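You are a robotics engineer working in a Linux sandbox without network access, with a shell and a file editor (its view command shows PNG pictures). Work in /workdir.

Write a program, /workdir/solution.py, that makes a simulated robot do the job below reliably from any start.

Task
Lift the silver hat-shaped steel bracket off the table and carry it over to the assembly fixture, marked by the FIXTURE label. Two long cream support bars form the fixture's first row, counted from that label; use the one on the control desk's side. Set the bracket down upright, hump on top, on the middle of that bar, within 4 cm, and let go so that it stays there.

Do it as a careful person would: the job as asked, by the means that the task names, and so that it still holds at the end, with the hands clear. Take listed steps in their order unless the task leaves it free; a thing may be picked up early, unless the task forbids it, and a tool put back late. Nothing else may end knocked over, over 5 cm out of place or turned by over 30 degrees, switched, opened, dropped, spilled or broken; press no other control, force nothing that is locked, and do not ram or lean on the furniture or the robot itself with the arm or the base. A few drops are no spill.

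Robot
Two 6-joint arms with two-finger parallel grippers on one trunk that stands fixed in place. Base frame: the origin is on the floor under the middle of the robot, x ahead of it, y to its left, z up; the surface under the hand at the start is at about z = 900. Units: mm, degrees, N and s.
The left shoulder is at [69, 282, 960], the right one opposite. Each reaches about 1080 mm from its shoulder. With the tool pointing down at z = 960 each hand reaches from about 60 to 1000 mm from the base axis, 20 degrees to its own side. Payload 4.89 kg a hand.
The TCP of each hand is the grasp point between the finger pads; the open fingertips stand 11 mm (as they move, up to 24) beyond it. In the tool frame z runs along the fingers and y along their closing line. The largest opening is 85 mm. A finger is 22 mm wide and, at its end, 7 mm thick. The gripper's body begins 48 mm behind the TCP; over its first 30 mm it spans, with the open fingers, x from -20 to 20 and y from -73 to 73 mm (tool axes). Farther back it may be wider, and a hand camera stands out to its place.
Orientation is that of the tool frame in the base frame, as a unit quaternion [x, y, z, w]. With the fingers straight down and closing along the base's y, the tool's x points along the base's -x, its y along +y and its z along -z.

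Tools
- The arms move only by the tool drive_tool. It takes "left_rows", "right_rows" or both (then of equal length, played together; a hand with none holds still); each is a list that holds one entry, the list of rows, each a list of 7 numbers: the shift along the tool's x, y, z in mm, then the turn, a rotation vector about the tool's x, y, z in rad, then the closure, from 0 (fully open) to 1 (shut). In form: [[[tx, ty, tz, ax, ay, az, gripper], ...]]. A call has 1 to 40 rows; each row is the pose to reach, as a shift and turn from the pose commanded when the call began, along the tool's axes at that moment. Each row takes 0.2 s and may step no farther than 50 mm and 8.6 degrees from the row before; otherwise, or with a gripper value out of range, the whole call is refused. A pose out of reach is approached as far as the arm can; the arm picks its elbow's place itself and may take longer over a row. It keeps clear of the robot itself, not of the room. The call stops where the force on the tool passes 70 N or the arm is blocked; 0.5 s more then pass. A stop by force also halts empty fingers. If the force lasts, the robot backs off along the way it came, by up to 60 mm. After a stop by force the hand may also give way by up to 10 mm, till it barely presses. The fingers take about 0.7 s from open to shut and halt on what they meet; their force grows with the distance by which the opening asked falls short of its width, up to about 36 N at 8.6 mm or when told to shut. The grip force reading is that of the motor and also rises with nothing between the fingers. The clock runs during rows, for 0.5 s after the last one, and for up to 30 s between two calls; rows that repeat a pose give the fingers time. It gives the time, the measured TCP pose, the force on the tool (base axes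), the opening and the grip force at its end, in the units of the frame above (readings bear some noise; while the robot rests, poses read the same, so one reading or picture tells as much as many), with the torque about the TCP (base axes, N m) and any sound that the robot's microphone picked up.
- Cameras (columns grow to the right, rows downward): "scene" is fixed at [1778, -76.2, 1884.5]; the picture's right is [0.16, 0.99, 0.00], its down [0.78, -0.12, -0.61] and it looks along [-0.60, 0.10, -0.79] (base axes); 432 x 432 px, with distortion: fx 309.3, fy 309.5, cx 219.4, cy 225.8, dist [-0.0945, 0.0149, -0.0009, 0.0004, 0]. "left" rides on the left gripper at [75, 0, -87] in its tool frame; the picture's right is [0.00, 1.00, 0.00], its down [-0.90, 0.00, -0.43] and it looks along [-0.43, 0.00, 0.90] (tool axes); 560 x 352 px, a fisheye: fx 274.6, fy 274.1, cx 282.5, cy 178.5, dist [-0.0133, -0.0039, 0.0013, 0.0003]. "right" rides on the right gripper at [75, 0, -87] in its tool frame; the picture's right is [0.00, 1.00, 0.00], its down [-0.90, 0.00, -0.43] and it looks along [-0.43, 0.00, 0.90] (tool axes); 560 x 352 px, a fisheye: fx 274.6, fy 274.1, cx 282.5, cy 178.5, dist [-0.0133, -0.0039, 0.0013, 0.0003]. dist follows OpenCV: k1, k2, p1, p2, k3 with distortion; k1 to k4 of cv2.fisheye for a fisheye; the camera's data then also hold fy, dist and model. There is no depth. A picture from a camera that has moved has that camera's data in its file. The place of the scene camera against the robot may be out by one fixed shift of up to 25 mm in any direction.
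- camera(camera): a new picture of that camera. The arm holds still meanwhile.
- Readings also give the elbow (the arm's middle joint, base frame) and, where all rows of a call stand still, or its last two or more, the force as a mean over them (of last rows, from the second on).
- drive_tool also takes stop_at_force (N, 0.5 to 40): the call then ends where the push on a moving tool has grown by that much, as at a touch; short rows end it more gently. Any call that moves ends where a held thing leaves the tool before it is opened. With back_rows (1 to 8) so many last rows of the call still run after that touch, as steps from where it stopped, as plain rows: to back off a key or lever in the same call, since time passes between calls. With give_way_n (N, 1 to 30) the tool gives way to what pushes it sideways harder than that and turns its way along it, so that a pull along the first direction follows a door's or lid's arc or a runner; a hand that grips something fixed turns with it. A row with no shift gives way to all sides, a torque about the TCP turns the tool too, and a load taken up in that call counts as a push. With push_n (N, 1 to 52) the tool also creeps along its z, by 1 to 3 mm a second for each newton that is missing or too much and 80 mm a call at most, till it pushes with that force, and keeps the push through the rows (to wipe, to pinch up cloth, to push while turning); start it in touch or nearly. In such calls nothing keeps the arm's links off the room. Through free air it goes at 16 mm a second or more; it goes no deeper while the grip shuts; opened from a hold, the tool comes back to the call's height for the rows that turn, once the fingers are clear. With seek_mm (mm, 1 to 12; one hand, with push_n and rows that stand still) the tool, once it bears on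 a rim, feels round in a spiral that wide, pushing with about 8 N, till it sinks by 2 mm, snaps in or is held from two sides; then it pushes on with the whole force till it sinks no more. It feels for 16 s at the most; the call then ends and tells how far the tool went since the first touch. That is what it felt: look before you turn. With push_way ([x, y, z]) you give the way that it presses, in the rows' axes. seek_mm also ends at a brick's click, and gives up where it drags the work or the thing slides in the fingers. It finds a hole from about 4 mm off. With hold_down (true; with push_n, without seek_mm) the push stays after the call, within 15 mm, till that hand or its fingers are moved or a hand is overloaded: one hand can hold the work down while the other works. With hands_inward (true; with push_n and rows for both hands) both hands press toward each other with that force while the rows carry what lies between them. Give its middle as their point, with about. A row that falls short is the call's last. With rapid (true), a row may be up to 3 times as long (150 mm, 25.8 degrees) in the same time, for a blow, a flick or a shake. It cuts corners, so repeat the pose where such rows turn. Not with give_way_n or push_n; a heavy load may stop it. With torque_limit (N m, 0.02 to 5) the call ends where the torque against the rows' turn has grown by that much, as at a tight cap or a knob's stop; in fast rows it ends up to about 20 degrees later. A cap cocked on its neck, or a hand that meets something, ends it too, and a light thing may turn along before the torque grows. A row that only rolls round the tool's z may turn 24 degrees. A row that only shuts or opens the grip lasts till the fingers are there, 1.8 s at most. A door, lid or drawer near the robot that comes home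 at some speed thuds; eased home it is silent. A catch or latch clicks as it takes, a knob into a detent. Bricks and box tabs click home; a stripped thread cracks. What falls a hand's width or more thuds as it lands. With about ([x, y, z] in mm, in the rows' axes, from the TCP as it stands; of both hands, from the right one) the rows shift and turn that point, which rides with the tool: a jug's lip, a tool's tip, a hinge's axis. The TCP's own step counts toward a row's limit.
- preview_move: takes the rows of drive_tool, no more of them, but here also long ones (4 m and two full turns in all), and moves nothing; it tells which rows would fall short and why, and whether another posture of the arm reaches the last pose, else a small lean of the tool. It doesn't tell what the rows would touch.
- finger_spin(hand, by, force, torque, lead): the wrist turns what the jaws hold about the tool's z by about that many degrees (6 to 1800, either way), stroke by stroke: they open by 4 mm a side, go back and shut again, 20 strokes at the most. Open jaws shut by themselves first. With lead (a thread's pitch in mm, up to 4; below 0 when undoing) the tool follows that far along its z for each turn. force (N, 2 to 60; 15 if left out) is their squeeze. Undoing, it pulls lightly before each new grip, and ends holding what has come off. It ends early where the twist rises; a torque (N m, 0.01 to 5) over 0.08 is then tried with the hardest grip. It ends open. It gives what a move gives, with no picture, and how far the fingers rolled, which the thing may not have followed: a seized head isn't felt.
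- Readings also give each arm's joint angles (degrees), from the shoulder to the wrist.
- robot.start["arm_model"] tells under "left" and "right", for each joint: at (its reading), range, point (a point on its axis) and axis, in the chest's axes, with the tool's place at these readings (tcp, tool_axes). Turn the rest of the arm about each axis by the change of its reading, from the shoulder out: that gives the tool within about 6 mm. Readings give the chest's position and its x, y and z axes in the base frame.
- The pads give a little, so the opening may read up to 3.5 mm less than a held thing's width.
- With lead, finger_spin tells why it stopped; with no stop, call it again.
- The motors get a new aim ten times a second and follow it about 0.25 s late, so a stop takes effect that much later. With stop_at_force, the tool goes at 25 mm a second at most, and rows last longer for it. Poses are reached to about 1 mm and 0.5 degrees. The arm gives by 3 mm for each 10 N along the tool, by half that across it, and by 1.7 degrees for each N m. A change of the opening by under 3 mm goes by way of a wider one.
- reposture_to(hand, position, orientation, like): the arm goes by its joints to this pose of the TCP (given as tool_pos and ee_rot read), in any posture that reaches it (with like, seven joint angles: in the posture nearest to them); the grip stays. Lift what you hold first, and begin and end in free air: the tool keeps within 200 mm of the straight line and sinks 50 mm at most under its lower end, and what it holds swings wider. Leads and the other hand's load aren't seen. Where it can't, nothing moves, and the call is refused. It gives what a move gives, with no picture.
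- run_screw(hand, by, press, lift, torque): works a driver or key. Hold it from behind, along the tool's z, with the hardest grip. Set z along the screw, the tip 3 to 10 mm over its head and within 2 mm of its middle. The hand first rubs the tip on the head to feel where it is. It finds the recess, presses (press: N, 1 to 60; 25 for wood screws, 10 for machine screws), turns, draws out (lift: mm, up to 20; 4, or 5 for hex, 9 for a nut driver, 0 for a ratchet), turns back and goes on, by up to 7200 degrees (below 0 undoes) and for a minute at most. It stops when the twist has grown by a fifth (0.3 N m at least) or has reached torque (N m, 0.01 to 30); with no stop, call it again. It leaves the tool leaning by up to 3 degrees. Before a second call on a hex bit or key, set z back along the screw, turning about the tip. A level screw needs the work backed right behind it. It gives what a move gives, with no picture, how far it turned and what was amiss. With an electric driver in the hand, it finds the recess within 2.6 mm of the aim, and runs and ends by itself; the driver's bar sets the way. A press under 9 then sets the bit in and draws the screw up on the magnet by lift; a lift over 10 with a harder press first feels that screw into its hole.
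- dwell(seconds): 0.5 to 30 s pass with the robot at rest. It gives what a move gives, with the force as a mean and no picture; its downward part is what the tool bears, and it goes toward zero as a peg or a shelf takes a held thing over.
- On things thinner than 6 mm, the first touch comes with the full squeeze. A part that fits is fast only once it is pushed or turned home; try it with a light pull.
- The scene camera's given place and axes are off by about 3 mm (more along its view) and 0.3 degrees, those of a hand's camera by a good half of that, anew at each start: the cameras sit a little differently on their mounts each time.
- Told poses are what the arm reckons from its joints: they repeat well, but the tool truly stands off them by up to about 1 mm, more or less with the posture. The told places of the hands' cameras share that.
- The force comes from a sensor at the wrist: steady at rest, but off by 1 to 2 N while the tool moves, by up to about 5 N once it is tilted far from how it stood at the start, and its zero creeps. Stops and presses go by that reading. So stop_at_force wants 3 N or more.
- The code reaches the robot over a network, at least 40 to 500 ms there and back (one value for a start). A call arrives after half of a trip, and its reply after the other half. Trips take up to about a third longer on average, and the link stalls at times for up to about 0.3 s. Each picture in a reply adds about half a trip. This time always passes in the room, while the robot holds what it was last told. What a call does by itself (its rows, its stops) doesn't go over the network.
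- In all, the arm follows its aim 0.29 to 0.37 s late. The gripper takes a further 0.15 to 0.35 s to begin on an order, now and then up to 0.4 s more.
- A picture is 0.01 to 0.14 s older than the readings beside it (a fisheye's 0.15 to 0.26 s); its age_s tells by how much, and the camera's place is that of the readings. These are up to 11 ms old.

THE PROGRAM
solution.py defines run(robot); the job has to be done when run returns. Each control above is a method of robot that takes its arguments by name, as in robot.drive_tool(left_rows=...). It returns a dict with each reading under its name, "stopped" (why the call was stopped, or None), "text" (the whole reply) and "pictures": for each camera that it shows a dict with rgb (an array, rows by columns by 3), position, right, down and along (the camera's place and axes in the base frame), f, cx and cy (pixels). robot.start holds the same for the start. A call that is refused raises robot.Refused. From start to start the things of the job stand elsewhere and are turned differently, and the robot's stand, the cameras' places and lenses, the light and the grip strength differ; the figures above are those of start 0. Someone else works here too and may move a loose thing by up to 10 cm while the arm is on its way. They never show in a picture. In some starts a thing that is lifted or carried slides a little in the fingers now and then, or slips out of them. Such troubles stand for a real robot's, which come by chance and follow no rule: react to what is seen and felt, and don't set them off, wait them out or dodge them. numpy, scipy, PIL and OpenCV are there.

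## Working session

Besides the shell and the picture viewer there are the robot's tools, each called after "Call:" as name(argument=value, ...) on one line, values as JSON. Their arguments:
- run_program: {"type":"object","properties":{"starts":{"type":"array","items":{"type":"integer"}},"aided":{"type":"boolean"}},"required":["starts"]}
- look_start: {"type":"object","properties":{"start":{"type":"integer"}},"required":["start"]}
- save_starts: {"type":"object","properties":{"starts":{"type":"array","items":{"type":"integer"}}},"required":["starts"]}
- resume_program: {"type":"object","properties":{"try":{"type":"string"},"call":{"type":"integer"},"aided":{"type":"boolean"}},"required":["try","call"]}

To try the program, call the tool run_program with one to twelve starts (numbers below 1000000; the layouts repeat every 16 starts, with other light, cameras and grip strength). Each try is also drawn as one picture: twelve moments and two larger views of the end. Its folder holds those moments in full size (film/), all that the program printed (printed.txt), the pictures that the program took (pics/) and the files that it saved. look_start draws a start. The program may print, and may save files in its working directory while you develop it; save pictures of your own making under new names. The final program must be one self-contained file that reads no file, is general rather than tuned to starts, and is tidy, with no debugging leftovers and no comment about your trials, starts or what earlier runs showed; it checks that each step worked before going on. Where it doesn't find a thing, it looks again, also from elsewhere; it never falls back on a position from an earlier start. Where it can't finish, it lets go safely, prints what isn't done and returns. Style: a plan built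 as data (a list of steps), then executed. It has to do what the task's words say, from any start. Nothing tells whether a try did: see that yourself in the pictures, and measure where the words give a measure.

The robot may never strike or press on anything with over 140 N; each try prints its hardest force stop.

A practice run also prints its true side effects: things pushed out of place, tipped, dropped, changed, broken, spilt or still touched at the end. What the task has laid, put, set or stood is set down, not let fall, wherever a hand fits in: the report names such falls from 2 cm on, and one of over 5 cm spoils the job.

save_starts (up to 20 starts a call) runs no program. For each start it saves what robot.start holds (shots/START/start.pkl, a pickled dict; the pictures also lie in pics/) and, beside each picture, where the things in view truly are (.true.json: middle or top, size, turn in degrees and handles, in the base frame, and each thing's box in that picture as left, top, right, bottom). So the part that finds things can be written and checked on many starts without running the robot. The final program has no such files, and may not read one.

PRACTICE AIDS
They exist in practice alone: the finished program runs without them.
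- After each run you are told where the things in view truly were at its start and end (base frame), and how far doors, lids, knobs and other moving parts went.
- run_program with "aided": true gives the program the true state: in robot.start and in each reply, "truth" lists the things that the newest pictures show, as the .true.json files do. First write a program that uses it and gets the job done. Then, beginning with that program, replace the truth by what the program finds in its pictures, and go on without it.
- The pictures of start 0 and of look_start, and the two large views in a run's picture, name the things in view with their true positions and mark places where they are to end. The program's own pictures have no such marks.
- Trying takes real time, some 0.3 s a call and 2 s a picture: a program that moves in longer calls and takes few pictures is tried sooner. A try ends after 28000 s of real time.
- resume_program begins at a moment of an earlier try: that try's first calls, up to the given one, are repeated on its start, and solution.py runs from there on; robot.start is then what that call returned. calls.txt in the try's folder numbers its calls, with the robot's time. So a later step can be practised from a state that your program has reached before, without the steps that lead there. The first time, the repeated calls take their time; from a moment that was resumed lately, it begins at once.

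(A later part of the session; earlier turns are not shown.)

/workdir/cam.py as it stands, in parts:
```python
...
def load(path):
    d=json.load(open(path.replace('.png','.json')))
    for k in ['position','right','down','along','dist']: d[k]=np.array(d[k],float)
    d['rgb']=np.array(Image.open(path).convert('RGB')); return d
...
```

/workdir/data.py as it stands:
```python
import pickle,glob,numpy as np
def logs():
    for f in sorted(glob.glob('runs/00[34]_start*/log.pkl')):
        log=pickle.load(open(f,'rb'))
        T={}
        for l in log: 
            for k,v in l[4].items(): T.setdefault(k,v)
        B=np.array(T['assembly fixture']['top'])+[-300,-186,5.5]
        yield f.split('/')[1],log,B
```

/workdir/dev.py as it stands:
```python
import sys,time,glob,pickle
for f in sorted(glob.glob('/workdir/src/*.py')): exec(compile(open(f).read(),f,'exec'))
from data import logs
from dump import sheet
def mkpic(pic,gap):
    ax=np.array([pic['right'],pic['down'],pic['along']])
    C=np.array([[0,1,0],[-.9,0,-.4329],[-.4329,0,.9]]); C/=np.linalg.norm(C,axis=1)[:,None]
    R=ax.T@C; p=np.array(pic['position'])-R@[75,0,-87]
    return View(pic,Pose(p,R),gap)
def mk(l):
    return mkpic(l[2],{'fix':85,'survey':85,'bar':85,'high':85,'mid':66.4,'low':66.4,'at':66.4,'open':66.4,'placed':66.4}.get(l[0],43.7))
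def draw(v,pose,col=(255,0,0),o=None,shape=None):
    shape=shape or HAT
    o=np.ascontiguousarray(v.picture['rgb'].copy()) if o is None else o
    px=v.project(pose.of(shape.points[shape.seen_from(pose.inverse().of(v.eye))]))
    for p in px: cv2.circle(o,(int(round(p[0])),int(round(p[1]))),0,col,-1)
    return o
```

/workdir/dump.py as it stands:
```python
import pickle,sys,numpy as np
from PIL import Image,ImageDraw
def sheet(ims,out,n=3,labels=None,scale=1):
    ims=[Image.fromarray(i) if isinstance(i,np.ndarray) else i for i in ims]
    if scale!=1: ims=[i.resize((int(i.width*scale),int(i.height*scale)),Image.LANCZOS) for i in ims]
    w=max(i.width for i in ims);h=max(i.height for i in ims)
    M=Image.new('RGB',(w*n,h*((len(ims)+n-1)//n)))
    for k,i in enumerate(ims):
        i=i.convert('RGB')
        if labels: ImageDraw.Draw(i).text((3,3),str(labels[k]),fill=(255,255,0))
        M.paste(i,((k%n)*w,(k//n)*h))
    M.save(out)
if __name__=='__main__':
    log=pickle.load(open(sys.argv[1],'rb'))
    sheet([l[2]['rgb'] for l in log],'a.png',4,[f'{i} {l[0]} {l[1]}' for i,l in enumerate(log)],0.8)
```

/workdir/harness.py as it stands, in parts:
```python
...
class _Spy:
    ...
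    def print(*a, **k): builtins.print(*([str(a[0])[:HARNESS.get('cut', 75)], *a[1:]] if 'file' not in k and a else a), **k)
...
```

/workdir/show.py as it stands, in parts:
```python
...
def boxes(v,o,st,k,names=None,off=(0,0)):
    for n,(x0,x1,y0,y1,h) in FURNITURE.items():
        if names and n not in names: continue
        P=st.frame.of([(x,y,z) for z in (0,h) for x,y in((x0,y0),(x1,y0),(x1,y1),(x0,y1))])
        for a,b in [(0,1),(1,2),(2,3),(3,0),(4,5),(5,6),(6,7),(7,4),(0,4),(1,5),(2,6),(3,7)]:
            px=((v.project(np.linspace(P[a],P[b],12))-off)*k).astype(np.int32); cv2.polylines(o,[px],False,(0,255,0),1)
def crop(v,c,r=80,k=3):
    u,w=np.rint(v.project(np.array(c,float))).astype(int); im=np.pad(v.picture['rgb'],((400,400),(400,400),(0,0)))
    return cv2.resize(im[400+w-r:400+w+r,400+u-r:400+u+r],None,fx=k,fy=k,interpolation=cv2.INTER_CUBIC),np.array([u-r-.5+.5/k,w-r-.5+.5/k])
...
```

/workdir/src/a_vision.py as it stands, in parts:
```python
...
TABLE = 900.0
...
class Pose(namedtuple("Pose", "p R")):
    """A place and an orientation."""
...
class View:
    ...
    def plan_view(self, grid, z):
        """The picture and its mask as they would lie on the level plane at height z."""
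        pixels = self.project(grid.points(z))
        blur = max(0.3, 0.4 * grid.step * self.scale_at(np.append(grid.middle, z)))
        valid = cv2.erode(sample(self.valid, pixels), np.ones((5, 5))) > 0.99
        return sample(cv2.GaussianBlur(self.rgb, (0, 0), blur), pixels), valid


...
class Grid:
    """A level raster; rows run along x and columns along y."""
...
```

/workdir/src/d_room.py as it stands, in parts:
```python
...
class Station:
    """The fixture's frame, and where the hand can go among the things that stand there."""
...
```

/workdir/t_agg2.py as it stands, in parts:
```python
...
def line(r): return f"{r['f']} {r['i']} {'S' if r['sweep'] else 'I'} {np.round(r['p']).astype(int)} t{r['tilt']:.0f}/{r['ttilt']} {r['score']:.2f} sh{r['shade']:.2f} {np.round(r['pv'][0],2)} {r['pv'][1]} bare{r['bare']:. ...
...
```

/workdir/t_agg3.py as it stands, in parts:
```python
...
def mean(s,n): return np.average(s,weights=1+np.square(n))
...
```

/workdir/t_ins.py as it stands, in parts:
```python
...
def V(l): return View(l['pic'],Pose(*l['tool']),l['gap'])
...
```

Call:
run_program(starts=[16,17,22,20,27,28], aided=true)

```text
start 16: the program ran to its end; ended at 763 s after 466 calls; force stops 0; side effects: none; picture: runs/017_start16/film.png
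truly, at the start (base frame, mm): silver hat bracket middle [400.0, 250.0, 911.0], turned 5.0 degrees; assembly fixture top [1070.0, 180.0, 970.0], turned -90.0 degrees; black hat bracket middle [360.0, -37.0, 911.0], turned -90.0 degrees; fixture clamp switch middle [533.0, -290.0, 988.0], turned to 0.0 degrees (shut 0.0, open 90.0); front left clamp arm middle [770.0, 542.0, 1136.0], turned to 115.0 degrees (shut 0.0, open 115.0); main switch middle [625.0, -290.0, 988.0], turned to 90.0 degrees (shut 0.0, open 90.0); front right clamp arm middle [770.0, -182.0, 1136.0], turned to 115.0 degrees (shut 0.0, open 115.0); gun test button middle [533.0, -390.0, 983.0], slid to -0.0 (shut 0.0, open 4.0)
truly, at the end (base frame, mm): silver hat bracket middle [770.0, -5.0, 987.0], turned 89.0 degrees; assembly fixture top [1070.0, 180.0, 970.0], turned -90.0 degrees; black hat bracket middle [360.0, -37.0, 911.0], turned -90.0 degrees; front right clamp arm middle [770.0, -182.0, 1136.0], turned to 115.0 degrees (shut 0.0, open 115.0)
truly, parts that move: fixture clamp switch turns from 0 (shut) to 90 (open) degrees: 0 at the start, 0 to 0 on the way, 0 at the end; front left clamp arm turns from 0 (shut) to 115 (open) degrees: 115 at the start, 115 to 115 on the way, 115 at the end; main switch turns from 0 (shut) to 90 (open) degrees: 90 at the start, 90 to 90 on the way, 90 at the end; front right clamp arm turns from 0 (shut) to 115 (open) degrees: 115 at the start, 115 to 115 on the way, 115 at the end; gun test button slides from 0 (shut) to 4 (open) mm: -0 at the start, -0 to -0 on the way, -0 at the end; far clamp switch turns from 0 (shut) to 90 (open) degrees: 90 at the start, 90 to 90 on the way, 90 at the end; emergency stop button slides from 0 (shut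) to 8 (open) mm: 0 at the start, 0 to 0 on the way, 0 at the end; reset button slides from 0 (shut) to 4 (open) mm: -0 at the start, -0 to -0 on the way, -0 at the end
@ [-370  256   11] y5 t0 e1 t0
carry the bracket: test drop
@ [-83 116  12] y124 t180 e2 t180
check that it stays on the middle of the bar
@ [-389  163   12] y91 t180 e2 t180
check that it stays on the middle of the bar
@ [-389  163   11] y93 t0 e1 t0
carry the bracket: test drop
@ [-88  70  12] y11 t180 e2 t180
check that it stays on the middle of the bar
@ [-390  157   12] y90 t180 e2 t180
check that it stays on the middle of the bar
@ [-390  148   11] y90 t0 e1 t0
carry the bracket: test drop
@ [-124  164   12] y146 t180 e2 t180
check that it stays on the middle of the bar
@ [-389  160   12] y89 t180 e2 t180
check that it stays on the middle of the bar
@ [-391  148   11] y90 t0 e2 t0
carry the bracket: test drop
@ [-87  45  24] y-152 t148 e2 t148
check that it stays on the middle of the bar
@ [-390  161   11] y93 t0 e2 t0
carry the bracket: test drop
@ [-63 112  11] y135 t0 e1 t0
carry the bracket: test drop
@ [-103  124   12] y95 t180 e3 t180
check that it stays on the middle of the bar
@ [-390  161   12] y89 t180 e2 t180
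check that it stays on the middle of the bar
@ [-390  146   11] y90 t0 e2 t0
carry the bracket: test drop
@ [-64 -83  12] y170 t180 e3 t180
check that it stays on the middle of the bar
@ [-399  175   12] y91 t180 e2 t180
check that it stays on the middle of the bar
@ [-400  159   11] y90 t0 e2 t0
The bracket stands upright on the bar, 1 mm 
Done.

start 17: the program ran to its end; ended at 487 s after 302 calls; force stops 0; side effects: bracket tipped; silver hat bracket was let fall 5 cm into its place; picture: runs/017_start17/film.png
truly, at the start (base frame, mm): silver hat bracket middle [297.0, 197.0, 911.0], turned -76.0 degrees; assembly fixture top [1070.0, 180.0, 970.0], turned -90.0 degrees; black hat bracket middle [360.0, -60.0, 911.0], turned -90.0 degrees; fixture clamp switch middle [533.0, -290.0, 988.0], turned to 0.0 degrees (shut 0.0, open 90.0); front right clamp arm middle [770.0, -182.0, 1136.0], turned to 115.0 degrees (shut 0.0, open 115.0); main switch middle [625.0, -290.0, 988.0], turned to 90.0 degrees (shut 0.0, open 90.0)
truly, at the end (base frame, mm): silver hat bracket middle [785.0, -3.0, 965.0], turned 177.0 degrees; assembly fixture top [1070.0, 180.0, 970.0], turned -90.0 degrees; black hat bracket middle [360.0, -60.0, 911.0], turned -90.0 degrees; front right clamp arm middle [770.0, -182.0, 1136.0], turned to 115.0 degrees (shut 0.0, open 115.0)
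truly, parts that move: fixture clamp switch turns from 0 (shut) to 90 (open) degrees: 0 at the start, 0 to 0 on the way, 0 at the end; front right clamp arm turns from 0 (shut) to 115 (open) degrees: 115 at the start, 115 to 115 on the way, 115 at the end; main switch turns from 0 (shut) to 90 (open) degrees: 90 at the start, 90 to 90 on the way, 90 at the end; gun test button slides from 0 (shut) to 4 (open) mm: -0 at the start, -0 to -0 on the way, -0 at the end; far clamp switch turns from 0 (shut) to 90 (open) degrees: 90 at the start, 90 to 90 on the way, 90 at the end; front left clamp arm turns from 0 (shut) to 115 (open) degrees: 115 at the start, 115 to 115 on the way, 115 at the end; emergency stop button slides from 0 (shut) to 8 (open) mm: 0 at the start, 0 to 0 on the way, 0 at the end; reset button slides from 0 (shut) to 4 (open) mm: -0 at the start, -0 to -0 on the way, -0 at the end
@ [-473  203   11] y104 t0 e2 t0
carry the bracket: test drop
@ [-85  63  11] y48 t0 e2 t0
grip the bracket: the bracket is not held as
@ [-90  69  11] y50 t0 e2 t0
see that the hand has room: the bracket firs
@ [-115  164   11] y50 t0 e2 t0
carry the bracket: test drop
@ [-67  48  11] y33 t0 e3 t5
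reach for the bracket: the fingers met somet
@ [-67  48  11] y34 t0 e3 t5
see that the hand has room: the bracket firs
@ [-92 143  11] y33 t0 e3 t0
carry the bracket: test drop
@ [-457  367   42] y59 t113 e598 t48
reach for the bracket: the bracket is no lon
@ [-415  467   44] y-180 t55 e634 t48
reach for the bracket: the hand has no room 
@ [-416  443   45] y176 t55 e617 t48
reach for the bracket: the hand has no room 
@ [-413  440   42] y173 t55 e613 t48
reach for the bracket: the hand has no room 
find the silver bracket: the silver bracket 
Not done: find the silver bracket; see that

start 22: the program ran to its end; ended at 398 s after 222 calls; force stops 0; side effects: bracket tipped; pressed on fixture with the arm or base; silver hat bracket was let fall 5 cm into its place; picture: runs/017_start22/film.png
truly, at the start (base frame, mm): silver hat bracket middle [273.0, 104.0, 911.0], turned -61.0 degrees; assembly fixture top [1020.0, 180.0, 970.0], turned -90.0 degrees; fixture clamp switch middle [483.0, -290.0, 988.0], turned to 0.0 degrees (shut 0.0, open 90.0); black hat bracket middle [384.0, -120.0, 911.0], turned -90.0 degrees; front left clamp arm middle [720.0, 542.0, 1136.0], turned to 115.0 degrees (shut 0.0, open 115.0); front right clamp arm middle [720.0, -182.0, 1136.0], turned to 115.0 degrees (shut 0.0, open 115.0); main switch middle [575.0, -290.0, 988.0], turned to 90.0 degrees (shut 0.0, open 90.0); gun test button middle [483.0, -390.0, 983.0], slid to -0.0 (shut 0.0, open 4.0); far clamp switch middle [575.0, -390.0, 988.0], turned to 90.0 degrees (shut 0.0, open 90.0)
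truly, at the end (base frame, mm): silver hat bracket middle [643.0, 115.0, 922.0], turned -96.0 degrees; assembly fixture top [1020.0, 180.0, 970.0], turned -90.0 degrees; black hat bracket middle [384.0, -120.0, 911.0], turned -90.0 degrees; front right clamp arm middle [720.0, -182.0, 1136.0], turned to 115.0 degrees (shut 0.0, open 115.0)
truly, parts that move: fixture clamp switch turns from 0 (shut) to 90 (open) degrees: 0 at the start, 0 to 0 on the way, 0 at the end; front left clamp arm turns from 0 (shut) to 115 (open) degrees: 115 at the start, 115 to 115 on the way, 115 at the end; front right clamp arm turns from 0 (shut) to 115 (open) degrees: 115 at the start, 115 to 115 on the way, 115 at the end; main switch turns from 0 (shut) to 90 (open) degrees: 90 at the start, 90 to 90 on the way, 90 at the end; gun test button slides from 0 (shut) to 4 (open) mm: -0 at the start, -0 to -0 on the way, -0 at the end; far clamp switch turns from 0 (shut) to 90 (open) degrees: 90 at the start, 90 to 90 on the way, 90 at the end; emergency stop button slides from 0 (shut) to 8 (open) mm: 0 at the start, 0 to 0 on the way, 0 at the end; reset button slides from 0 (shut) to 4 (open) mm: -0 at the start, -0 to -0 on the way, -0 at the end
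@ [-447  109   11] y119 t0 e1 t0
carry the bracket: test drop
@ [-445  109   11] y120 t0 e0 t0
carry the bracket: test drop
@ [-71 100  11] y104 t0 e1 t0
lift the bracket: the bracket is not held as
@ [-61 103  11] y103 t0 e1 t0
carry the bracket: test drop
@ [-49 103  24] y-83 t90 e2 t90
carry the bracket: stopped in row 9 (left ha
@ [-76 119  24] y-99 t90 e3 t90
!! 224.9 stopped in row 8 (left hand): the arm was blocked (forearm on something outside); the commanded pose is now the measured
reach for the bracket: stopped in row 8 (lef
@ [-76 120  24] y-96 t90 e3 t90
!! 249.8 stopped in row 8 (left hand): the arm was blocked (forearm on something outside); the commanded pose is now the measured
reach for the bracket: stopped in row 8 (lef
@ [-76 119  24] y-99 t90 e3 t90
!! 284.5 stopped in row 8 (left hand): the arm was blocked (forearm on something outside); the commanded pose is now the measured
reach for the bracket: stopped in row 8 (lef
@ [-76 119  24] y-100 t90 e3 t90
!! 319.4 stopped in row 8 (left hand): the arm was blocked (forearm on something outside); the commanded pose is now the measured
reach for the bracket: stopped in row 8 (lef
@ [-76 119  24] y-99 t90 e3 t90
!! 356.6 stopped in row 8 (left hand): the arm was blocked (forearm on something outside); the commanded pose is now the measured
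reach for the bracket: stopped in row 8 (lef
@ [-75 119  24] y-99 t90 e3 t90
!! 393.7 stopped in row 8 (left hand): the arm was blocked (forearm on something outside); the commanded pose is now the measured
reach for the bracket: stopped in row 8 (lef
Not done: find the silver bracket; see that

start 20: the program ran to its end; ended at 703 s after 482 calls; force stops 0; side effects: bracket tipped; bracket was dropped, not set down; silver hat bracket was let fall 6 cm into its place; picture: runs/017_start20/film.png
truly, at the start (base frame, mm): silver hat bracket middle [225.0, 8.0, 911.0], turned -108.0 degrees; assembly fixture top [1020.0, 130.0, 970.0], turned -90.0 degrees; front right clamp arm middle [720.0, -233.0, 1136.0], turned to 115.0 degrees (shut 0.0, open 115.0); fixture clamp switch middle [483.0, -340.0, 988.0], turned to 0.0 degrees (shut 0.0, open 90.0); main switch middle [575.0, -340.0, 988.0], turned to 90.0 degrees (shut 0.0, open 90.0); black hat bracket middle [310.0, -243.0, 911.0], turned -90.0 degrees; front left clamp arm middle [720.0, 492.0, 1136.0], turned to 115.0 degrees (shut 0.0, open 115.0); gun test button middle [483.0, -440.0, 983.0], slid to -0.0 (shut 0.0, open 4.0); far clamp switch middle [575.0, -440.0, 988.0], turned to 90.0 degrees (shut 0.0, open 90.0)
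truly, at the end (base frame, mm): silver hat bracket middle [775.0, -47.0, 933.0], turned -123.0 degrees; assembly fixture top [1020.0, 130.0, 970.0], turned -90.0 degrees; front right clamp arm middle [720.0, -233.0, 1136.0], turned to 115.0 degrees (shut 0.0, open 115.0); black hat bracket middle [310.0, -243.0, 911.0], turned -90.0 degrees
truly, parts that move: front right clamp arm turns from 0 (shut) to 115 (open) degrees: 115 at the start, 115 to 115 on the way, 115 at the end; fixture clamp switch turns from 0 (shut) to 90 (open) degrees: 0 at the start, 0 to 0 on the way, 0 at the end; main switch turns from 0 (shut) to 90 (open) degrees: 90 at the start, 90 to 90 on the way, 90 at the end; front left clamp arm turns from 0 (shut) to 115 (open) degrees: 115 at the start, 115 to 115 on the way, 115 at the end; gun test button slides from 0 (shut) to 4 (open) mm: -0 at the start, -0 to -0 on the way, -0 at the end; far clamp switch turns from 0 (shut) to 90 (open) degrees: 90 at the start, 90 to 90 on the way, 90 at the end; emergency stop button slides from 0 (shut) to 8 (open) mm: 0 at the start, 0 to 0 on the way, 0 at the end; middle right clamp arm turns from 0 (shut) to 115 (open) degrees: 115 at the start, 115 to 115 on the way, 115 at the end
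@ [-496   63   11] y72 t0 e1 t0
carry the bracket: test drop
@ [-93  89  12] y101 t180 e1 t180
carry the bracket: stopped in row 3 (left ha
@ [-94  92  12] y101 t180 e2 t180
reach for the bracket: the bracket is no lon
@ [-95  91  12] y101 t180 e1 t180
reach for the bracket: the bracket is no lon
@ [-95  91  12] y101 t180 e1 t180
carry the bracket: stopped in row 10 (left h
@ [-315  278   12] y74 t180 e1 t180
carry the bracket: stopped in row 13 (left h
@ [-335  216   12] y122 t180 e2 t180
check that it stays on the middle of the bar
@ [-381  116   12] y90 t180 e1 t180
carry the bracket: stopped in row 13 (left h
@ [-387   95   12] y132 t180 e2 t180
check that it stays on the middle of the bar
@ [-381  117   12] y90 t180 e1 t180
check that it stays on the middle of the bar
@ [-381  117   11] y94 t0 e1 t0
carry the bracket: test drop
@ [-119  119   11] y97 t0 e1 t0
carry the bracket: test drop
@ [-120  119   11] y98 t0 e1 t0
carry the bracket: test drop
@ [-118  143   24] y32 t90 e2 t90
carry the bracket: stopped in row 11 (left h
@ [-271  107   24] y64 t90 e5 t90
check that it stays on the middle of the bar
@ [-382  118   11] y1 t0 e1 t0
carry the bracket: test drop
@ [-123  140   11] y36 t0 e2 t0
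carry the bracket: test drop
@ [-3 19 85] y99 t4 e1 t4
carry the bracket: test drop
@ [-419  442   44] y178 t54 e642 t180
reach for the bracket: the hand has no room 
@ [-496  366   43] y132 t112 e657 t180
reach for the bracket: the bracket is no lon
@ [-418  440   49] y-17 t59 e640 t180
reach for the bracket: the hand has no room 
@ [-420  428   46] y175 t54 e635 t180
reach for the bracket: the hand has no room 
Not done: find the silver bracket; see that

start 27: the program ran to its end; ended at 190 s after 112 calls; force stops 0; side effects: bracket tipped; bracket was dropped, not set down; silver hat bracket was let fall 7 cm into its place; picture: runs/017_start27/film.png
truly, at the start (base frame, mm): silver hat bracket middle [355.0, -81.0, 911.0], turned 161.0 degrees; assembly fixture top [1020.0, 130.0, 970.0], turned -90.0 degrees; front right clamp arm middle [720.0, -233.0, 1136.0], turned to 115.0 degrees (shut 0.0, open 115.0); fixture clamp switch middle [483.0, -340.0, 988.0], turned to 0.0 degrees (shut 0.0, open 90.0); main switch middle [575.0, -340.0, 988.0], turned to 90.0 degrees (shut 0.0, open 90.0); gun test button middle [483.0, -440.0, 983.0], slid to -0.0 (shut 0.0, open 4.0); far clamp switch middle [575.0, -440.0, 988.0], turned to 90.0 degrees (shut 0.0, open 90.0); emergency stop button middle [575.0, -540.0, 1001.0], slid to 0.0 (shut 0.0, open 8.0); reset button middle [483.0, -540.0, 983.0], slid to -0.0 (shut 0.0, open 4.0); air valve lever middle [530.0, -641.0, 1069.0], turned to 90.0 degrees (shut 0.0, open 90.0); black hat bracket middle [232.0, -170.0, 911.0], turned -90.0 degrees; front left clamp arm middle [720.0, 492.0, 1136.0], turned to 115.0 degrees (shut 0.0, open 115.0)
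truly, at the end (base frame, mm): silver hat bracket middle [623.0, -3.0, 914.0], turned 166.0 degrees; assembly fixture top [1020.0, 130.0, 970.0], turned -90.0 degrees; front right clamp arm middle [720.0, -233.0, 1136.0], turned to 115.0 degrees (shut 0.0, open 115.0); black hat bracket middle [232.0, -170.0, 911.0], turned -90.0 degrees
truly, parts that move: front right clamp arm turns from 0 (shut) to 115 (open) degrees: 115 at the start, 115 to 115 on the way, 115 at the end; fixture clamp switch turns from 0 (shut) to 90 (open) degrees: 0 at the start, 0 to 0 on the way, 0 at the end; main switch turns from 0 (shut) to 90 (open) degrees: 90 at the start, 90 to 90 on the way, 90 at the end; gun test button slides from 0 (shut) to 4 (open) mm: -0 at the start, -0 to -0 on the way, -0 at the end; far clamp switch turns from 0 (shut) to 90 (open) degrees: 90 at the start, 90 to 90 on the way, 90 at the end; emergency stop button slides from 0 (shut) to 8 (open) mm: 0 at the start, 0 to 0 on the way, 0 at the end; reset button slides from 0 (shut) to 4 (open) mm: -0 at the start, -0 to -0 on the way, -0 at the end; air valve lever turns from 0 (shut) to 90 (open) degrees: 90 at the start, 90 to 90 on the way, 90 at the end
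@ [-366  -25   11] y161 t0 e2 t0
carry the bracket: test drop
@ [-79 108  11] y109 t0 e3 t0
carry the bracket: test drop
find the silver bracket: the silver bracket 
Not done: find the silver bracket; see that

start 28: the program ran to its end; ended at 703 s after 391 calls; force stops 0; side effects: none; picture: runs/017_start28/film.png
truly, at the start (base frame, mm): silver hat bracket middle [511.0, -34.0, 911.0], turned -75.0 degrees; assembly fixture top [1120.0, 230.0, 970.0], turned -90.0 degrees; fixture clamp switch middle [583.0, -240.0, 988.0], turned to 0.0 degrees (shut 0.0, open 90.0); black hat bracket middle [410.0, -133.0, 911.0], turned -90.0 degrees; main switch middle [675.0, -240.0, 988.0], turned to 90.0 degrees (shut 0.0, open 90.0); gun test button middle [583.0, -340.0, 983.0], slid to -0.0 (shut 0.0, open 4.0); front right clamp arm middle [820.0, -132.0, 1136.0], turned to 115.0 degrees (shut 0.0, open 115.0); far clamp switch middle [675.0, -340.0, 988.0], turned to 90.0 degrees (shut 0.0, open 90.0); reset button middle [583.0, -440.0, 983.0], slid to -0.0 (shut 0.0, open 4.0); emergency stop button middle [675.0, -440.0, 1001.0], slid to 0.0 (shut 0.0, open 8.0)
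truly, at the end (base frame, mm): silver hat bracket middle [819.0, 49.0, 987.0], turned 91.0 degrees; assembly fixture top [1120.0, 230.0, 970.0], turned -90.0 degrees; front right clamp arm middle [820.0, -132.0, 1136.0], turned to 115.0 degrees (shut 0.0, open 115.0); black hat bracket middle [410.0, -133.0, 911.0], turned -90.0 degrees
truly, parts that move: fixture clamp switch turns from 0 (shut) to 90 (open) degrees: 0 at the start, 0 to 0 on the way, 0 at the end; main switch turns from 0 (shut) to 90 (open) degrees: 90 at the start, 90 to 90 on the way, 90 at the end; gun test button slides from 0 (shut) to 4 (open) mm: -0 at the start, -0 to -0 on the way, -0 at the end; front right clamp arm turns from 0 (shut) to 115 (open) degrees: 115 at the start, 115 to 115 on the way, 115 at the end; far clamp switch turns from 0 (shut) to 90 (open) degrees: 90 at the start, 90 to 90 on the way, 90 at the end; reset button slides from 0 (shut) to 4 (open) mm: -0 at the start, -0 to -0 on the way, -0 at the end; emergency stop button slides from 0 (shut) to 8 (open) mm: 0 at the start, 0 to 0 on the way, 0 at the end; air valve lever turns from 0 (shut) to 90 (open) degrees: 90 at the start, 90 to 90 on the way, 90 at the end
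@ [-307  -80   11] y106 t0 e1 t0
carry the bracket: test drop
@ [-58  96  18] y-110 t14 e2 t14
carry the bracket: test drop
@ [-40  91  11] y96 t0 e6 t16
reach for the bracket: the bracket is no lon
@ [-40  90  11] y96 t0 e6 t16
check that it stays on the middle of the bar
@ [-382  114   11] y-0 t0 e1 t0
carry the bracket: test drop
@ [-61  83  11] y-2 t0 e1 t0
carry the bracket: test drop
@ [-59  73  24] y-113 t14 e1 t15
see that the hand has room: the bracket firs
@ [-90 135  11] y66 t0 e1 t0
carry the bracket: test drop
@ [-96  96  12] y76 t180 e2 t180
check that it stays on the middle of the bar
@ [-382  113   12] y91 t180 e1 t180
check that it stays on the middle of the bar
@ [-381   92   11] y91 t0 e1 t0
carry the bracket: test drop
@ [-47  75  17] y-117 t171 e4 t174
see that the hand has room: the bracket firs
@ [-113  144   12] y62 t180 e2 t180
check that it stays on the middle of the bar
@ [-381  114   12] y90 t180 e1 t180
check that it stays on the middle of the bar
@ [-380  108   11] y94 t0 e1 t0
carry the bracket: test drop
@ [-62 101  24] y-15 t90 e3 t90
check that it stays on the middle of the bar
@ [-383  118   11] y0 t0 e1 t0
The bracket stands upright on the bar, 2 mm 
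Done.
```

```bash
cd /workdir && grep -n -m1 -B14 -A3 "blocked" runs/017_start22/full.txt | cut -c1-260; for s in 17 20 27; do echo == $s; awk '/TESTDROP/{buf=""} {buf=buf"\n"$0} END{print buf}' runs/017_start$s/full.txt | grep -E "TESTDROP|seen|pic|==" | awk '/pic/{printf "%s ",$2; next}{print}' | cut -c1-210 | head -16; done
```

```text
172-   pic 38 B [643.0, 115.0, 922.0] -96.0 90
173-197.4 find the sil n10 [695.5, 61.9, 1119.4] gap 85.1 F [-0.1, -0.1, 0.4] J [19, 32, 0, 51, 84, 90, -86]   B [643.0, 115.0, 922.0] -96.0 90
174-   pic 39 B [643.0, 115.0, 922.0] -96.0 90
175-   seen [645 114 924] t90 0.43/0.51 | [763 -82 912] t180 0.23/1.18 | [751 -37 911] t0 0.20/0.92 | [675  65 911] t0 0.19/0.92
176-   seen [645 114 924] t90 0.43/0.51 | [763 -82 912] t180 0.23/1.18 | [751 -37 911] t0 0.20/0.92 | [675  65 911] t0 0.19/0.92
177-== find the silver bracket -> None cpu 15.5
178-@ [-76 119  24] y-99 t90 e3 t90
179-== see that the hand has room -> None cpu 0.0
180-217.0 reach for th n13 [580.5, 124.7, 1019.8] gap 74.1 F [-0.1, 0.1, 0.2] J [19, 6, 0, 115, 151, 95, 8]   B [643.0, 115.0, 922.0] -96.0 90
181-   pic 40 B [643.0, 115.0, 922.0] -96.0 90
182-   follow [642.9 114.6 921.6] shift [-2.   1.  -2.4] 0.71/0.34
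183-221.3 reach for th n15g [607.0, 117.9, 968.1] gap 74.1 F [-0.5, -0.4, 0.4] J [19, 14, 0, 114, 158, 97, 12]   B [643.0, 115.0, 922.0] -96.0 90
184-   pic 41 B [643.0, 115.0, 922.0] -96.0 90
185-   follow [643.2 115.6 922. ] shift [ 0.3  1.  -2. ] 0.66/0.37
186:224.9 reach for th n9g [612.4, 118.9, 966.1] gap 74.1 F [0.1, 0.7, -0.1] J [18, 15, 0, 115, 160, 95, 10] stopped in row 8 (left hand): the arm was blocked (forearm on somethin  B [643.0, 115.0, 922.0] -96.0 90
187-== reach for the bracket -> stopped in row 8 (left hand): the arm was blocked (forearm on something outside); the commanded pose is now the measured one cpu 0.2
188-move False [ 0. 13. 18.] [-0.   -0.87 -0.5 ] (48.0, 74.0, np.float64(20.000000000000014)) [340. 105. 935.] [-0.    0.77 -0.64]
189-226.2 free hand n2 [589.1, 122.2, 1005.3] gap 74.1 F [-0.4, 0.2, -0.4] J [19, 8, 0, 115, 154, 96, 10]   B [643.0, 115.0, 922.0] -96.0 90
== 17
233.4 carry the br TESTDROP [769.0, -3.4, 1015.1] gap 49.6 F [-0.2, 0.2, 0.1] J [20, 48, 0, 41, 90, 86, -70]   B [785.0, -3.0, 965.0] 177.0 48
== carry the bracket -> test drop cpu 0.0
== free hand -> None cpu 0.0
41 42 43    seen [804 -38 911] t0 0.23/0.92 | [739 -97 924] t90 0.21/0.84 | [724  57 911] t0 0.20/0.90 | [814 124 911] t0 0.17/1.08
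   seen [804 -38 911] t0 0.23/0.92 | [739 -97 924] t90 0.21/0.84 | [724  57 911] t0 0.20/0.90 | [720 -17 965] t81 0.20/0.83
44 45 46    seen [359 -61 911] t0 0.71/0.23 | [231 313 924] t90 0.43/0.97 | [ 230 -140  924] t90 0.38/0.86 | [280 343 911] t0 0.27/1.04
47    seen [242 405 912] t180 0.28/1.06 | [417 413 912] t180 0.25/0.89 | [403 360 911] t0 0.18/0.93 | [317 356 912] t180 0.16/0.88
   seen [311 361 942] t113 0.40/0.78 | [242 405 912] t180 0.28/1.06 | [417 413 912] t180 0.25/0.89 | [403 360 911] t0 0.18/0.93
== find the silver bracket -> None cpu 20.2
== see that the hand has room -> None cpu 0.1
48 == reach for the bracket -> the bracket is no longer where it was cpu 0.2
== free hand -> None cpu 0.0
49    seen [230 349 924] t90 0.42/1.02 | [243 430 912] t180 0.30/1.04 | [231 226 924] t90 0.25/0.91 | [415 412 912] t180 0.23/0.86
   seen [230 349 924] t90 0.42/1.02 | [243 430 912] t180 0.30/1.04 | [442 410 934] t129 0.28/0.72 | [367 438 943] t120 0.26/0.84
50 51 52    seen [358 -61 911] t0 0.70/0.22 | [231 308 924] t90 0.45/0.97 | [230 207 924] t90 0.37/0.88 | [ 230 -110  924] t90 0.35/0.88
53 54 55    seen [359 -61 911] t0 0.73/0.45 | [242 346 911] t0 0.27/0.96 | [329 211 924] t90 0.25/0.92 | [419 412 912] t180 0.19/0.88
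== 20
589.3 carry the br TESTDROP [720.4, -51.2, 1027.9] gap 50.0 F [-1.0, 1.9, -0.2] J [25, 44, 0, 46, 92, 86, -65]   B [775.0, -47.0, 934.0] -123.0 179
== carry the bracket -> test drop cpu 0.0
== free hand -> None cpu 0.0
115 116 117    seen [680 -88 911] t0 0.27/0.87 | [ 762 -131  912] t180 0.23/0.98 | [ 647 -209  911] t0 0.18/0.83 | [507  -8 911] t0 0.18/0.97
   seen [680 -88 911] t0 0.27/0.87 | [ 762 -131  912] t180 0.23/0.98 | [ 647 -209  911] t0 0.18/0.83 | [507  -8 911] t0 0.18/0.97
118 119 120    seen [ 310 -244  911] t0 0.70/0.24 | [180 256 924] t90 0.42/0.97 | [180 154 924] t90 0.35/0.85 | [192 354 912] t180 0.24/0.97
121 122 123    seen [ 310 -243  911] t0 0.76/0.26 | [191 295 911] t0 0.28/0.99 | [193 -31 912] t180 0.16/0.88 | [428 159 924] t90 0.16/1.01
124    seen [191 315 912] t180 0.33/1.07 | [191 358 912] t180 0.31/1.05 | [360 357 912] t180 0.28/0.91 | [191 121 912] t180 0.20/1.03
   seen [302 387 944] t54 0.40/0.84 | [191 315 912] t180 0.33/1.07 | [191 358 912] t180 0.31/1.05 | [191 121 912] t180 0.20/1.03
== find the silver bracket -> None cpu 20.6
== see that the hand has room -> None cpu 0.1
== reach for the bracket -> the hand has no room to take the bracket where it lies cpu 0.2
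== free hand -> None cpu 0.0
125 126 127    seen [ 310 -244  911] t0 0.70/0.23 | [180 254 924] t90 0.43/0.96 | [181 117 924] t90 0.33/0.90 | [193 351 912] t180 0.23/0.96
128 129 130    seen [ 310 -243  911] t0 0.75/0.25 | [191 297 911] t0 0.28/0.98 | [ 296 -172  924] t90 0.21/0.90 | [279 117 924] t90 0.18/1.03
131    seen [190 315 912] t180 0.33/1.07 | [359 357 912] t180 0.28/0.90 | [194 357 911] t0 0.23/1.08 | [190 126 912] t180 0.20/1.03
== 27
89.6 carry the br TESTDROP [719.0, -53.8, 1028.5] gap 49.5 F [-0.9, -0.2, 0.3] J [25, 44, 0, 45, 91, 86, -65]   B [623.0, -3.0, 914.0] 166.0 173
== carry the bracket -> test drop cpu 0.0
== free hand -> None cpu 0.0
19 20 21    seen [623  -5 912] t180 0.41/0.99 | [749 -92 911] t0 0.28/0.98 | [ 761 -135  912] t180 0.25/1.15 | [ 647 -213  911] t0 0.19/0.91
   seen [623  -5 912] t180 0.41/0.99 | [749 -92 911] t0 0.28/0.98 | [ 761 -135  912] t180 0.25/1.15 | [ 647 -213  911] t0 0.19/0.91
22 23 24    seen [ 230 -173  911] t0 0.72/0.48 | [179 248 924] t90 0.43/0.97 | [621  -5 912] t180 0.33/1.15 | [ 178 -130  924] t90 0.29/1.07
25 26    seen [191 363 911] t0 0.24/1.07 | [273 329 924] t90 0.22/0.88 | [280 363 911] t0 0.22/0.93 | [371 327 924] t90 0.19/0.89
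   seen [319 403 929] t126 0.27/0.85 | [191 363 911] t0 0.24/1.07 | [273 329 924] t90 0.22/0.88 | [280 363 911] t0 0.22/0.93
27 28 29    seen [ 230 -173  911] t0 0.74/0.17 | [190 294 911] t0 0.27/0.98 | [278 129 924] t90 0.23/1.00 | [457  86 912] t180 0.17/0.94
30 31 32    seen [621  -6 912] t180 0.39/0.99 | [476 -26 924] t90 0.34/1.01 | [459  52 924] t90 0.24/0.97 | [524 297 911] t0 0.24/0.88
33 34 35    seen [621  -5 912] t180 0.36/1.25 | [509 -10 911] t0 0.19/0.90 | [566 -85 924] t90 0.18/0.98 | [448  90 911] t0 0.15/1.02
   seen [621  -5 912] t180 0.36/1.25 | [509 -10 911] t0 0.19/0.90 | [566 -85 924] t90 0.18/0.98 | [448  90 911] t0 0.15/1.02
== find the silver bracket -> the silver bracket was not seen cpu 29.6
== free hand -> None cpu 0.0
== take the hand clear -> None cpu 0.0
```

```bash
cd /workdir && cat > t_a.py <<'E'
from dev import *
from t_ins import V
from show import crop,boxes
from PIL import Image
rows=[]
for d,ids in (('017_start17',(41,42,43)),('017_start20',(115,116,117))):
    L=pickle.load(open(f'runs/{d}/views.pkl','rb')); row=[]
    for i in ids:
        l=L[i]; v=V(l); t=l['truth']['silver hat bracket']; r=105; k=2
        o,off=crop(v,t['centre'],r,k); o=np.ascontiguousarray(o)
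        row.append(o)
    rows.append(np.hstack(row))
Image.fromarray(np.vstack(rows)).save('a.png')
s=pickle.load(open('shots/0/start.pkl','rb')); m=s['arm_model']['left']
for k in m: print(k,np.round(m[k],2).tolist())
E
python t_a.py
```

```text
at [-3.56, -10.31, 0.0, 83.45, 73.16, 89.97, -3.51]
range [[-170.0, 170.0], [-95.0, 112.0], [0.0, 0.0], [2.0, 164.0], [-66.0, 273.0], [-170.0, 170.0], [-175.0, 175.0]]
point [[60.0, 420.0, 0.0], [68.6, 282.3, 0.0], [68.6, 282.3, 0.0], [-15.5, 408.3, 418.1], [358.9, 431.6, 531.9], [366.8, 304.8, 531.9], [466.6, 311.0, 431.9]]
axis [[0.0, 0.0, -1.0], [-0.06, 1.0, 0.0], [0.0, 0.0, 0.0], [-0.06, 1.0, 0.0], [0.06, -1.0, 0.0], [1.0, 0.06, 0.0], [-0.0, 0.0, 1.0]]Traceback (most recent call last):
  File "/workdir/t_a.py", line 15, in <module>
    for k in m: print(k,np.round(m[k],2).tolist())
                        ~~~~~~~~^^^^^^^^
    return _wrapfunc(a, 'round', decimals=decimals, out=out)
    return _wrapit(obj, method, *args, **kwds)
    result = getattr(arr, method)(*args, **kwds)
numpy._core._exceptions._UFuncOutputCastingError: Cannot cast ufunc 'multiply' output from dtype('float64') to dtype('bool') with casting rule 'same_kind'
```

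View /workdir/a.png

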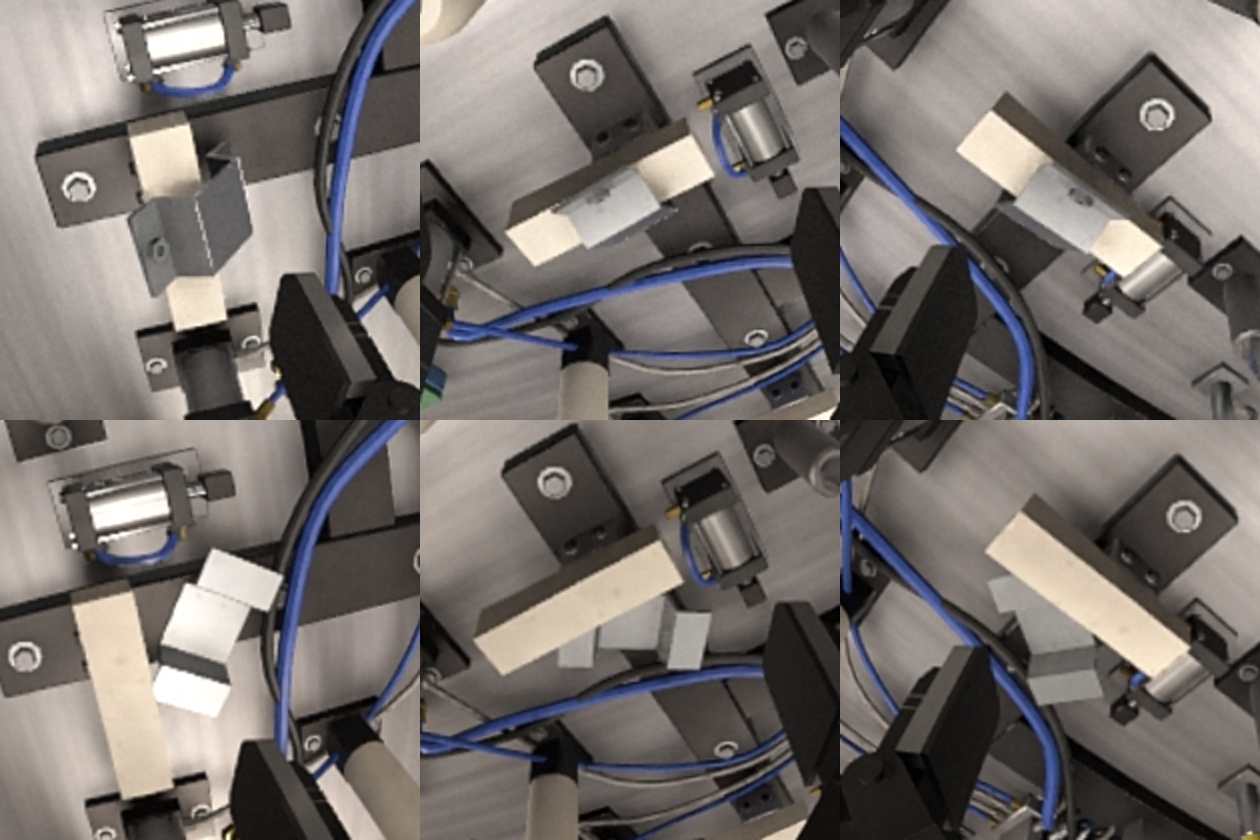

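```bash
cd /workdir && cat > t_a.py <<'E'
from dev import *
from t_ins import V
from PIL import Image
L=pickle.load(open('runs/017_start20/views.pkl','rb'))
views=[V(l) for l in L if l['step'].startswith('measure')]; bar=Pose(*L[10]['bar'])
g=Grid(bar.p+(40,-10,0),(130,150),0.75); ims=[]
for z in (16,22,40,60):
    P=[v.plan_view(g,TABLE+z) for v in views]
    o=np.dstack([np.where(m,rgb.mean(2),128) for rgb,m in P]); o=np.ascontiguousarray((255*(o/255)**.6).astype(np.uint8))
    for x in range(-50,171,50):
        r=int((x+90)/.75); cv2.line(o,(0,r),(12,r),(255,255,0),1); cv2.putText(o,str(x),(14,r+4),0,.35,(255,255,0))
    for y in range(-150,141,50):
        c=int((y+160)/.75); cv2.line(o,(c,0),(c,12),(255,255,0),1); cv2.putText(o,str(y),(c-8,22),0,.35,(255,255,0))
    cv2.putText(o,f'z={z}',(330,335),0,.6,(255,255,0),2); ims.append(cv2.resize(o,None,fx=1.5,fy=1.5,interpolation=cv2.INTER_CUBIC))
Image.fromarray(np.vstack([np.hstack(ims[:2]),np.hstack(ims[2:])])).save('a.png')
s=pickle.load(open('shots/0/start.pkl','rb')); m=s['arm_model']['left']
for k in m:
    if k not in('at','range','point','axis'): print(k,m[k])
E
python t_a.py
```

```text
slides [False, False, False, False, False, False, False]
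tcp [466.7, 310.9, 289.9]
tool_axes [[-1.0, -0.0009, -0.0006], [-0.0009, 1.0, -0.0005], [0.0006, -0.0005, -1.0]]
```

View /workdir/a.png

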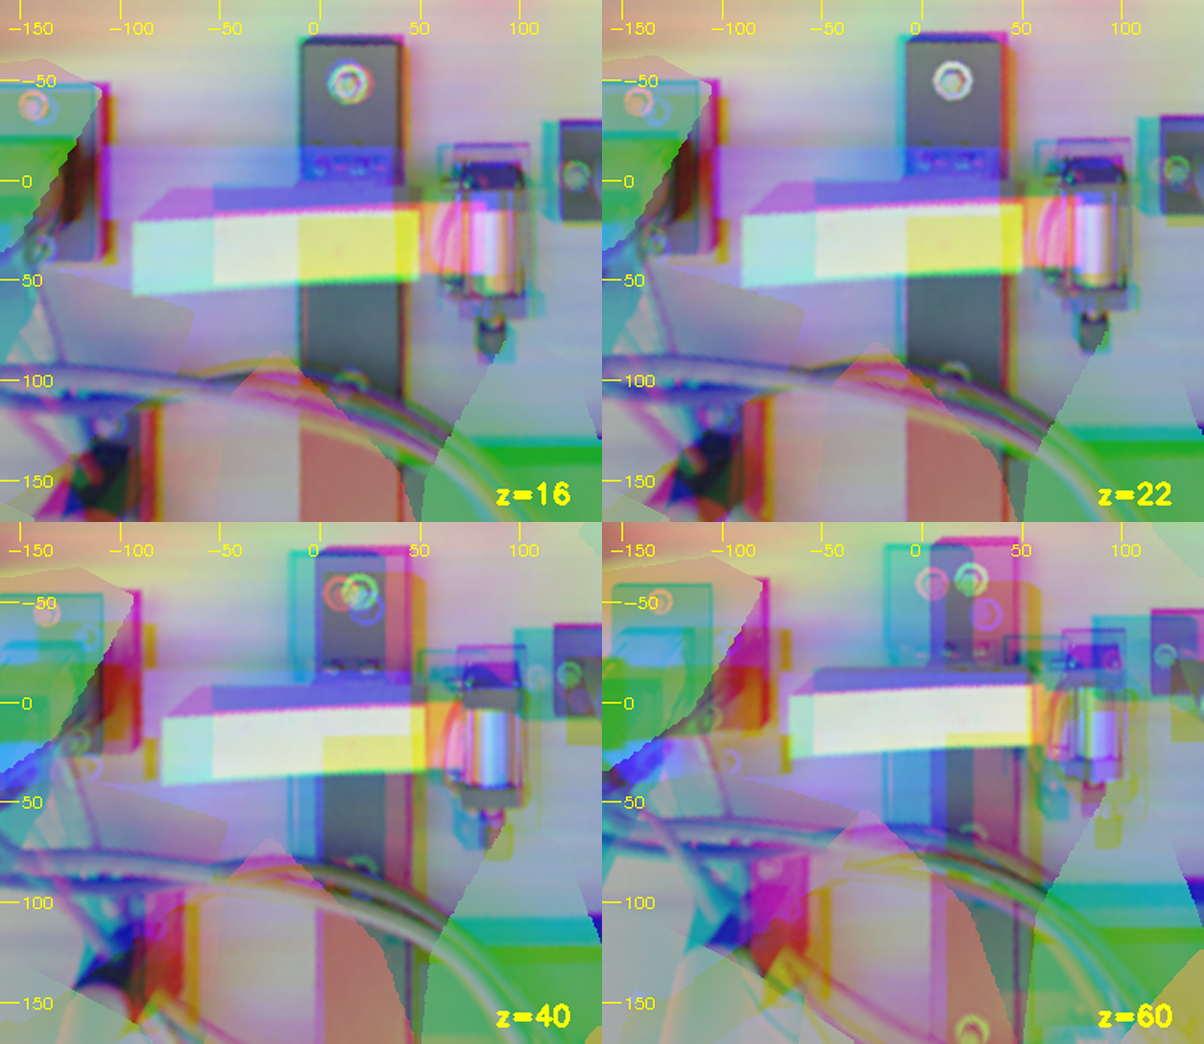

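```bash
cd /workdir && cat > t_a.py <<'E'
from dev import *
from t_ins import V
from show import boxes
from PIL import Image
L=pickle.load(open('runs/017_start20/views.pkl','rb')); bar=Pose(*L[10]['bar']); st=Station(bar.p,0)
ims=[]
for i in (0,1):
    v=V(L[i]); k=2.3; o=np.ascontiguousarray(cv2.resize(v.picture['rgb'],None,fx=k,fy=k,interpolation=cv2.INTER_CUBIC))
    boxes(v,o,st,k,['post 1','post 2','post 3','clamp','clamp arm','far side']); ims.append(o[:640])
Image.fromarray(np.vstack(ims)).save('a.png')
E
python t_a.py
```

```text
(no output)
```

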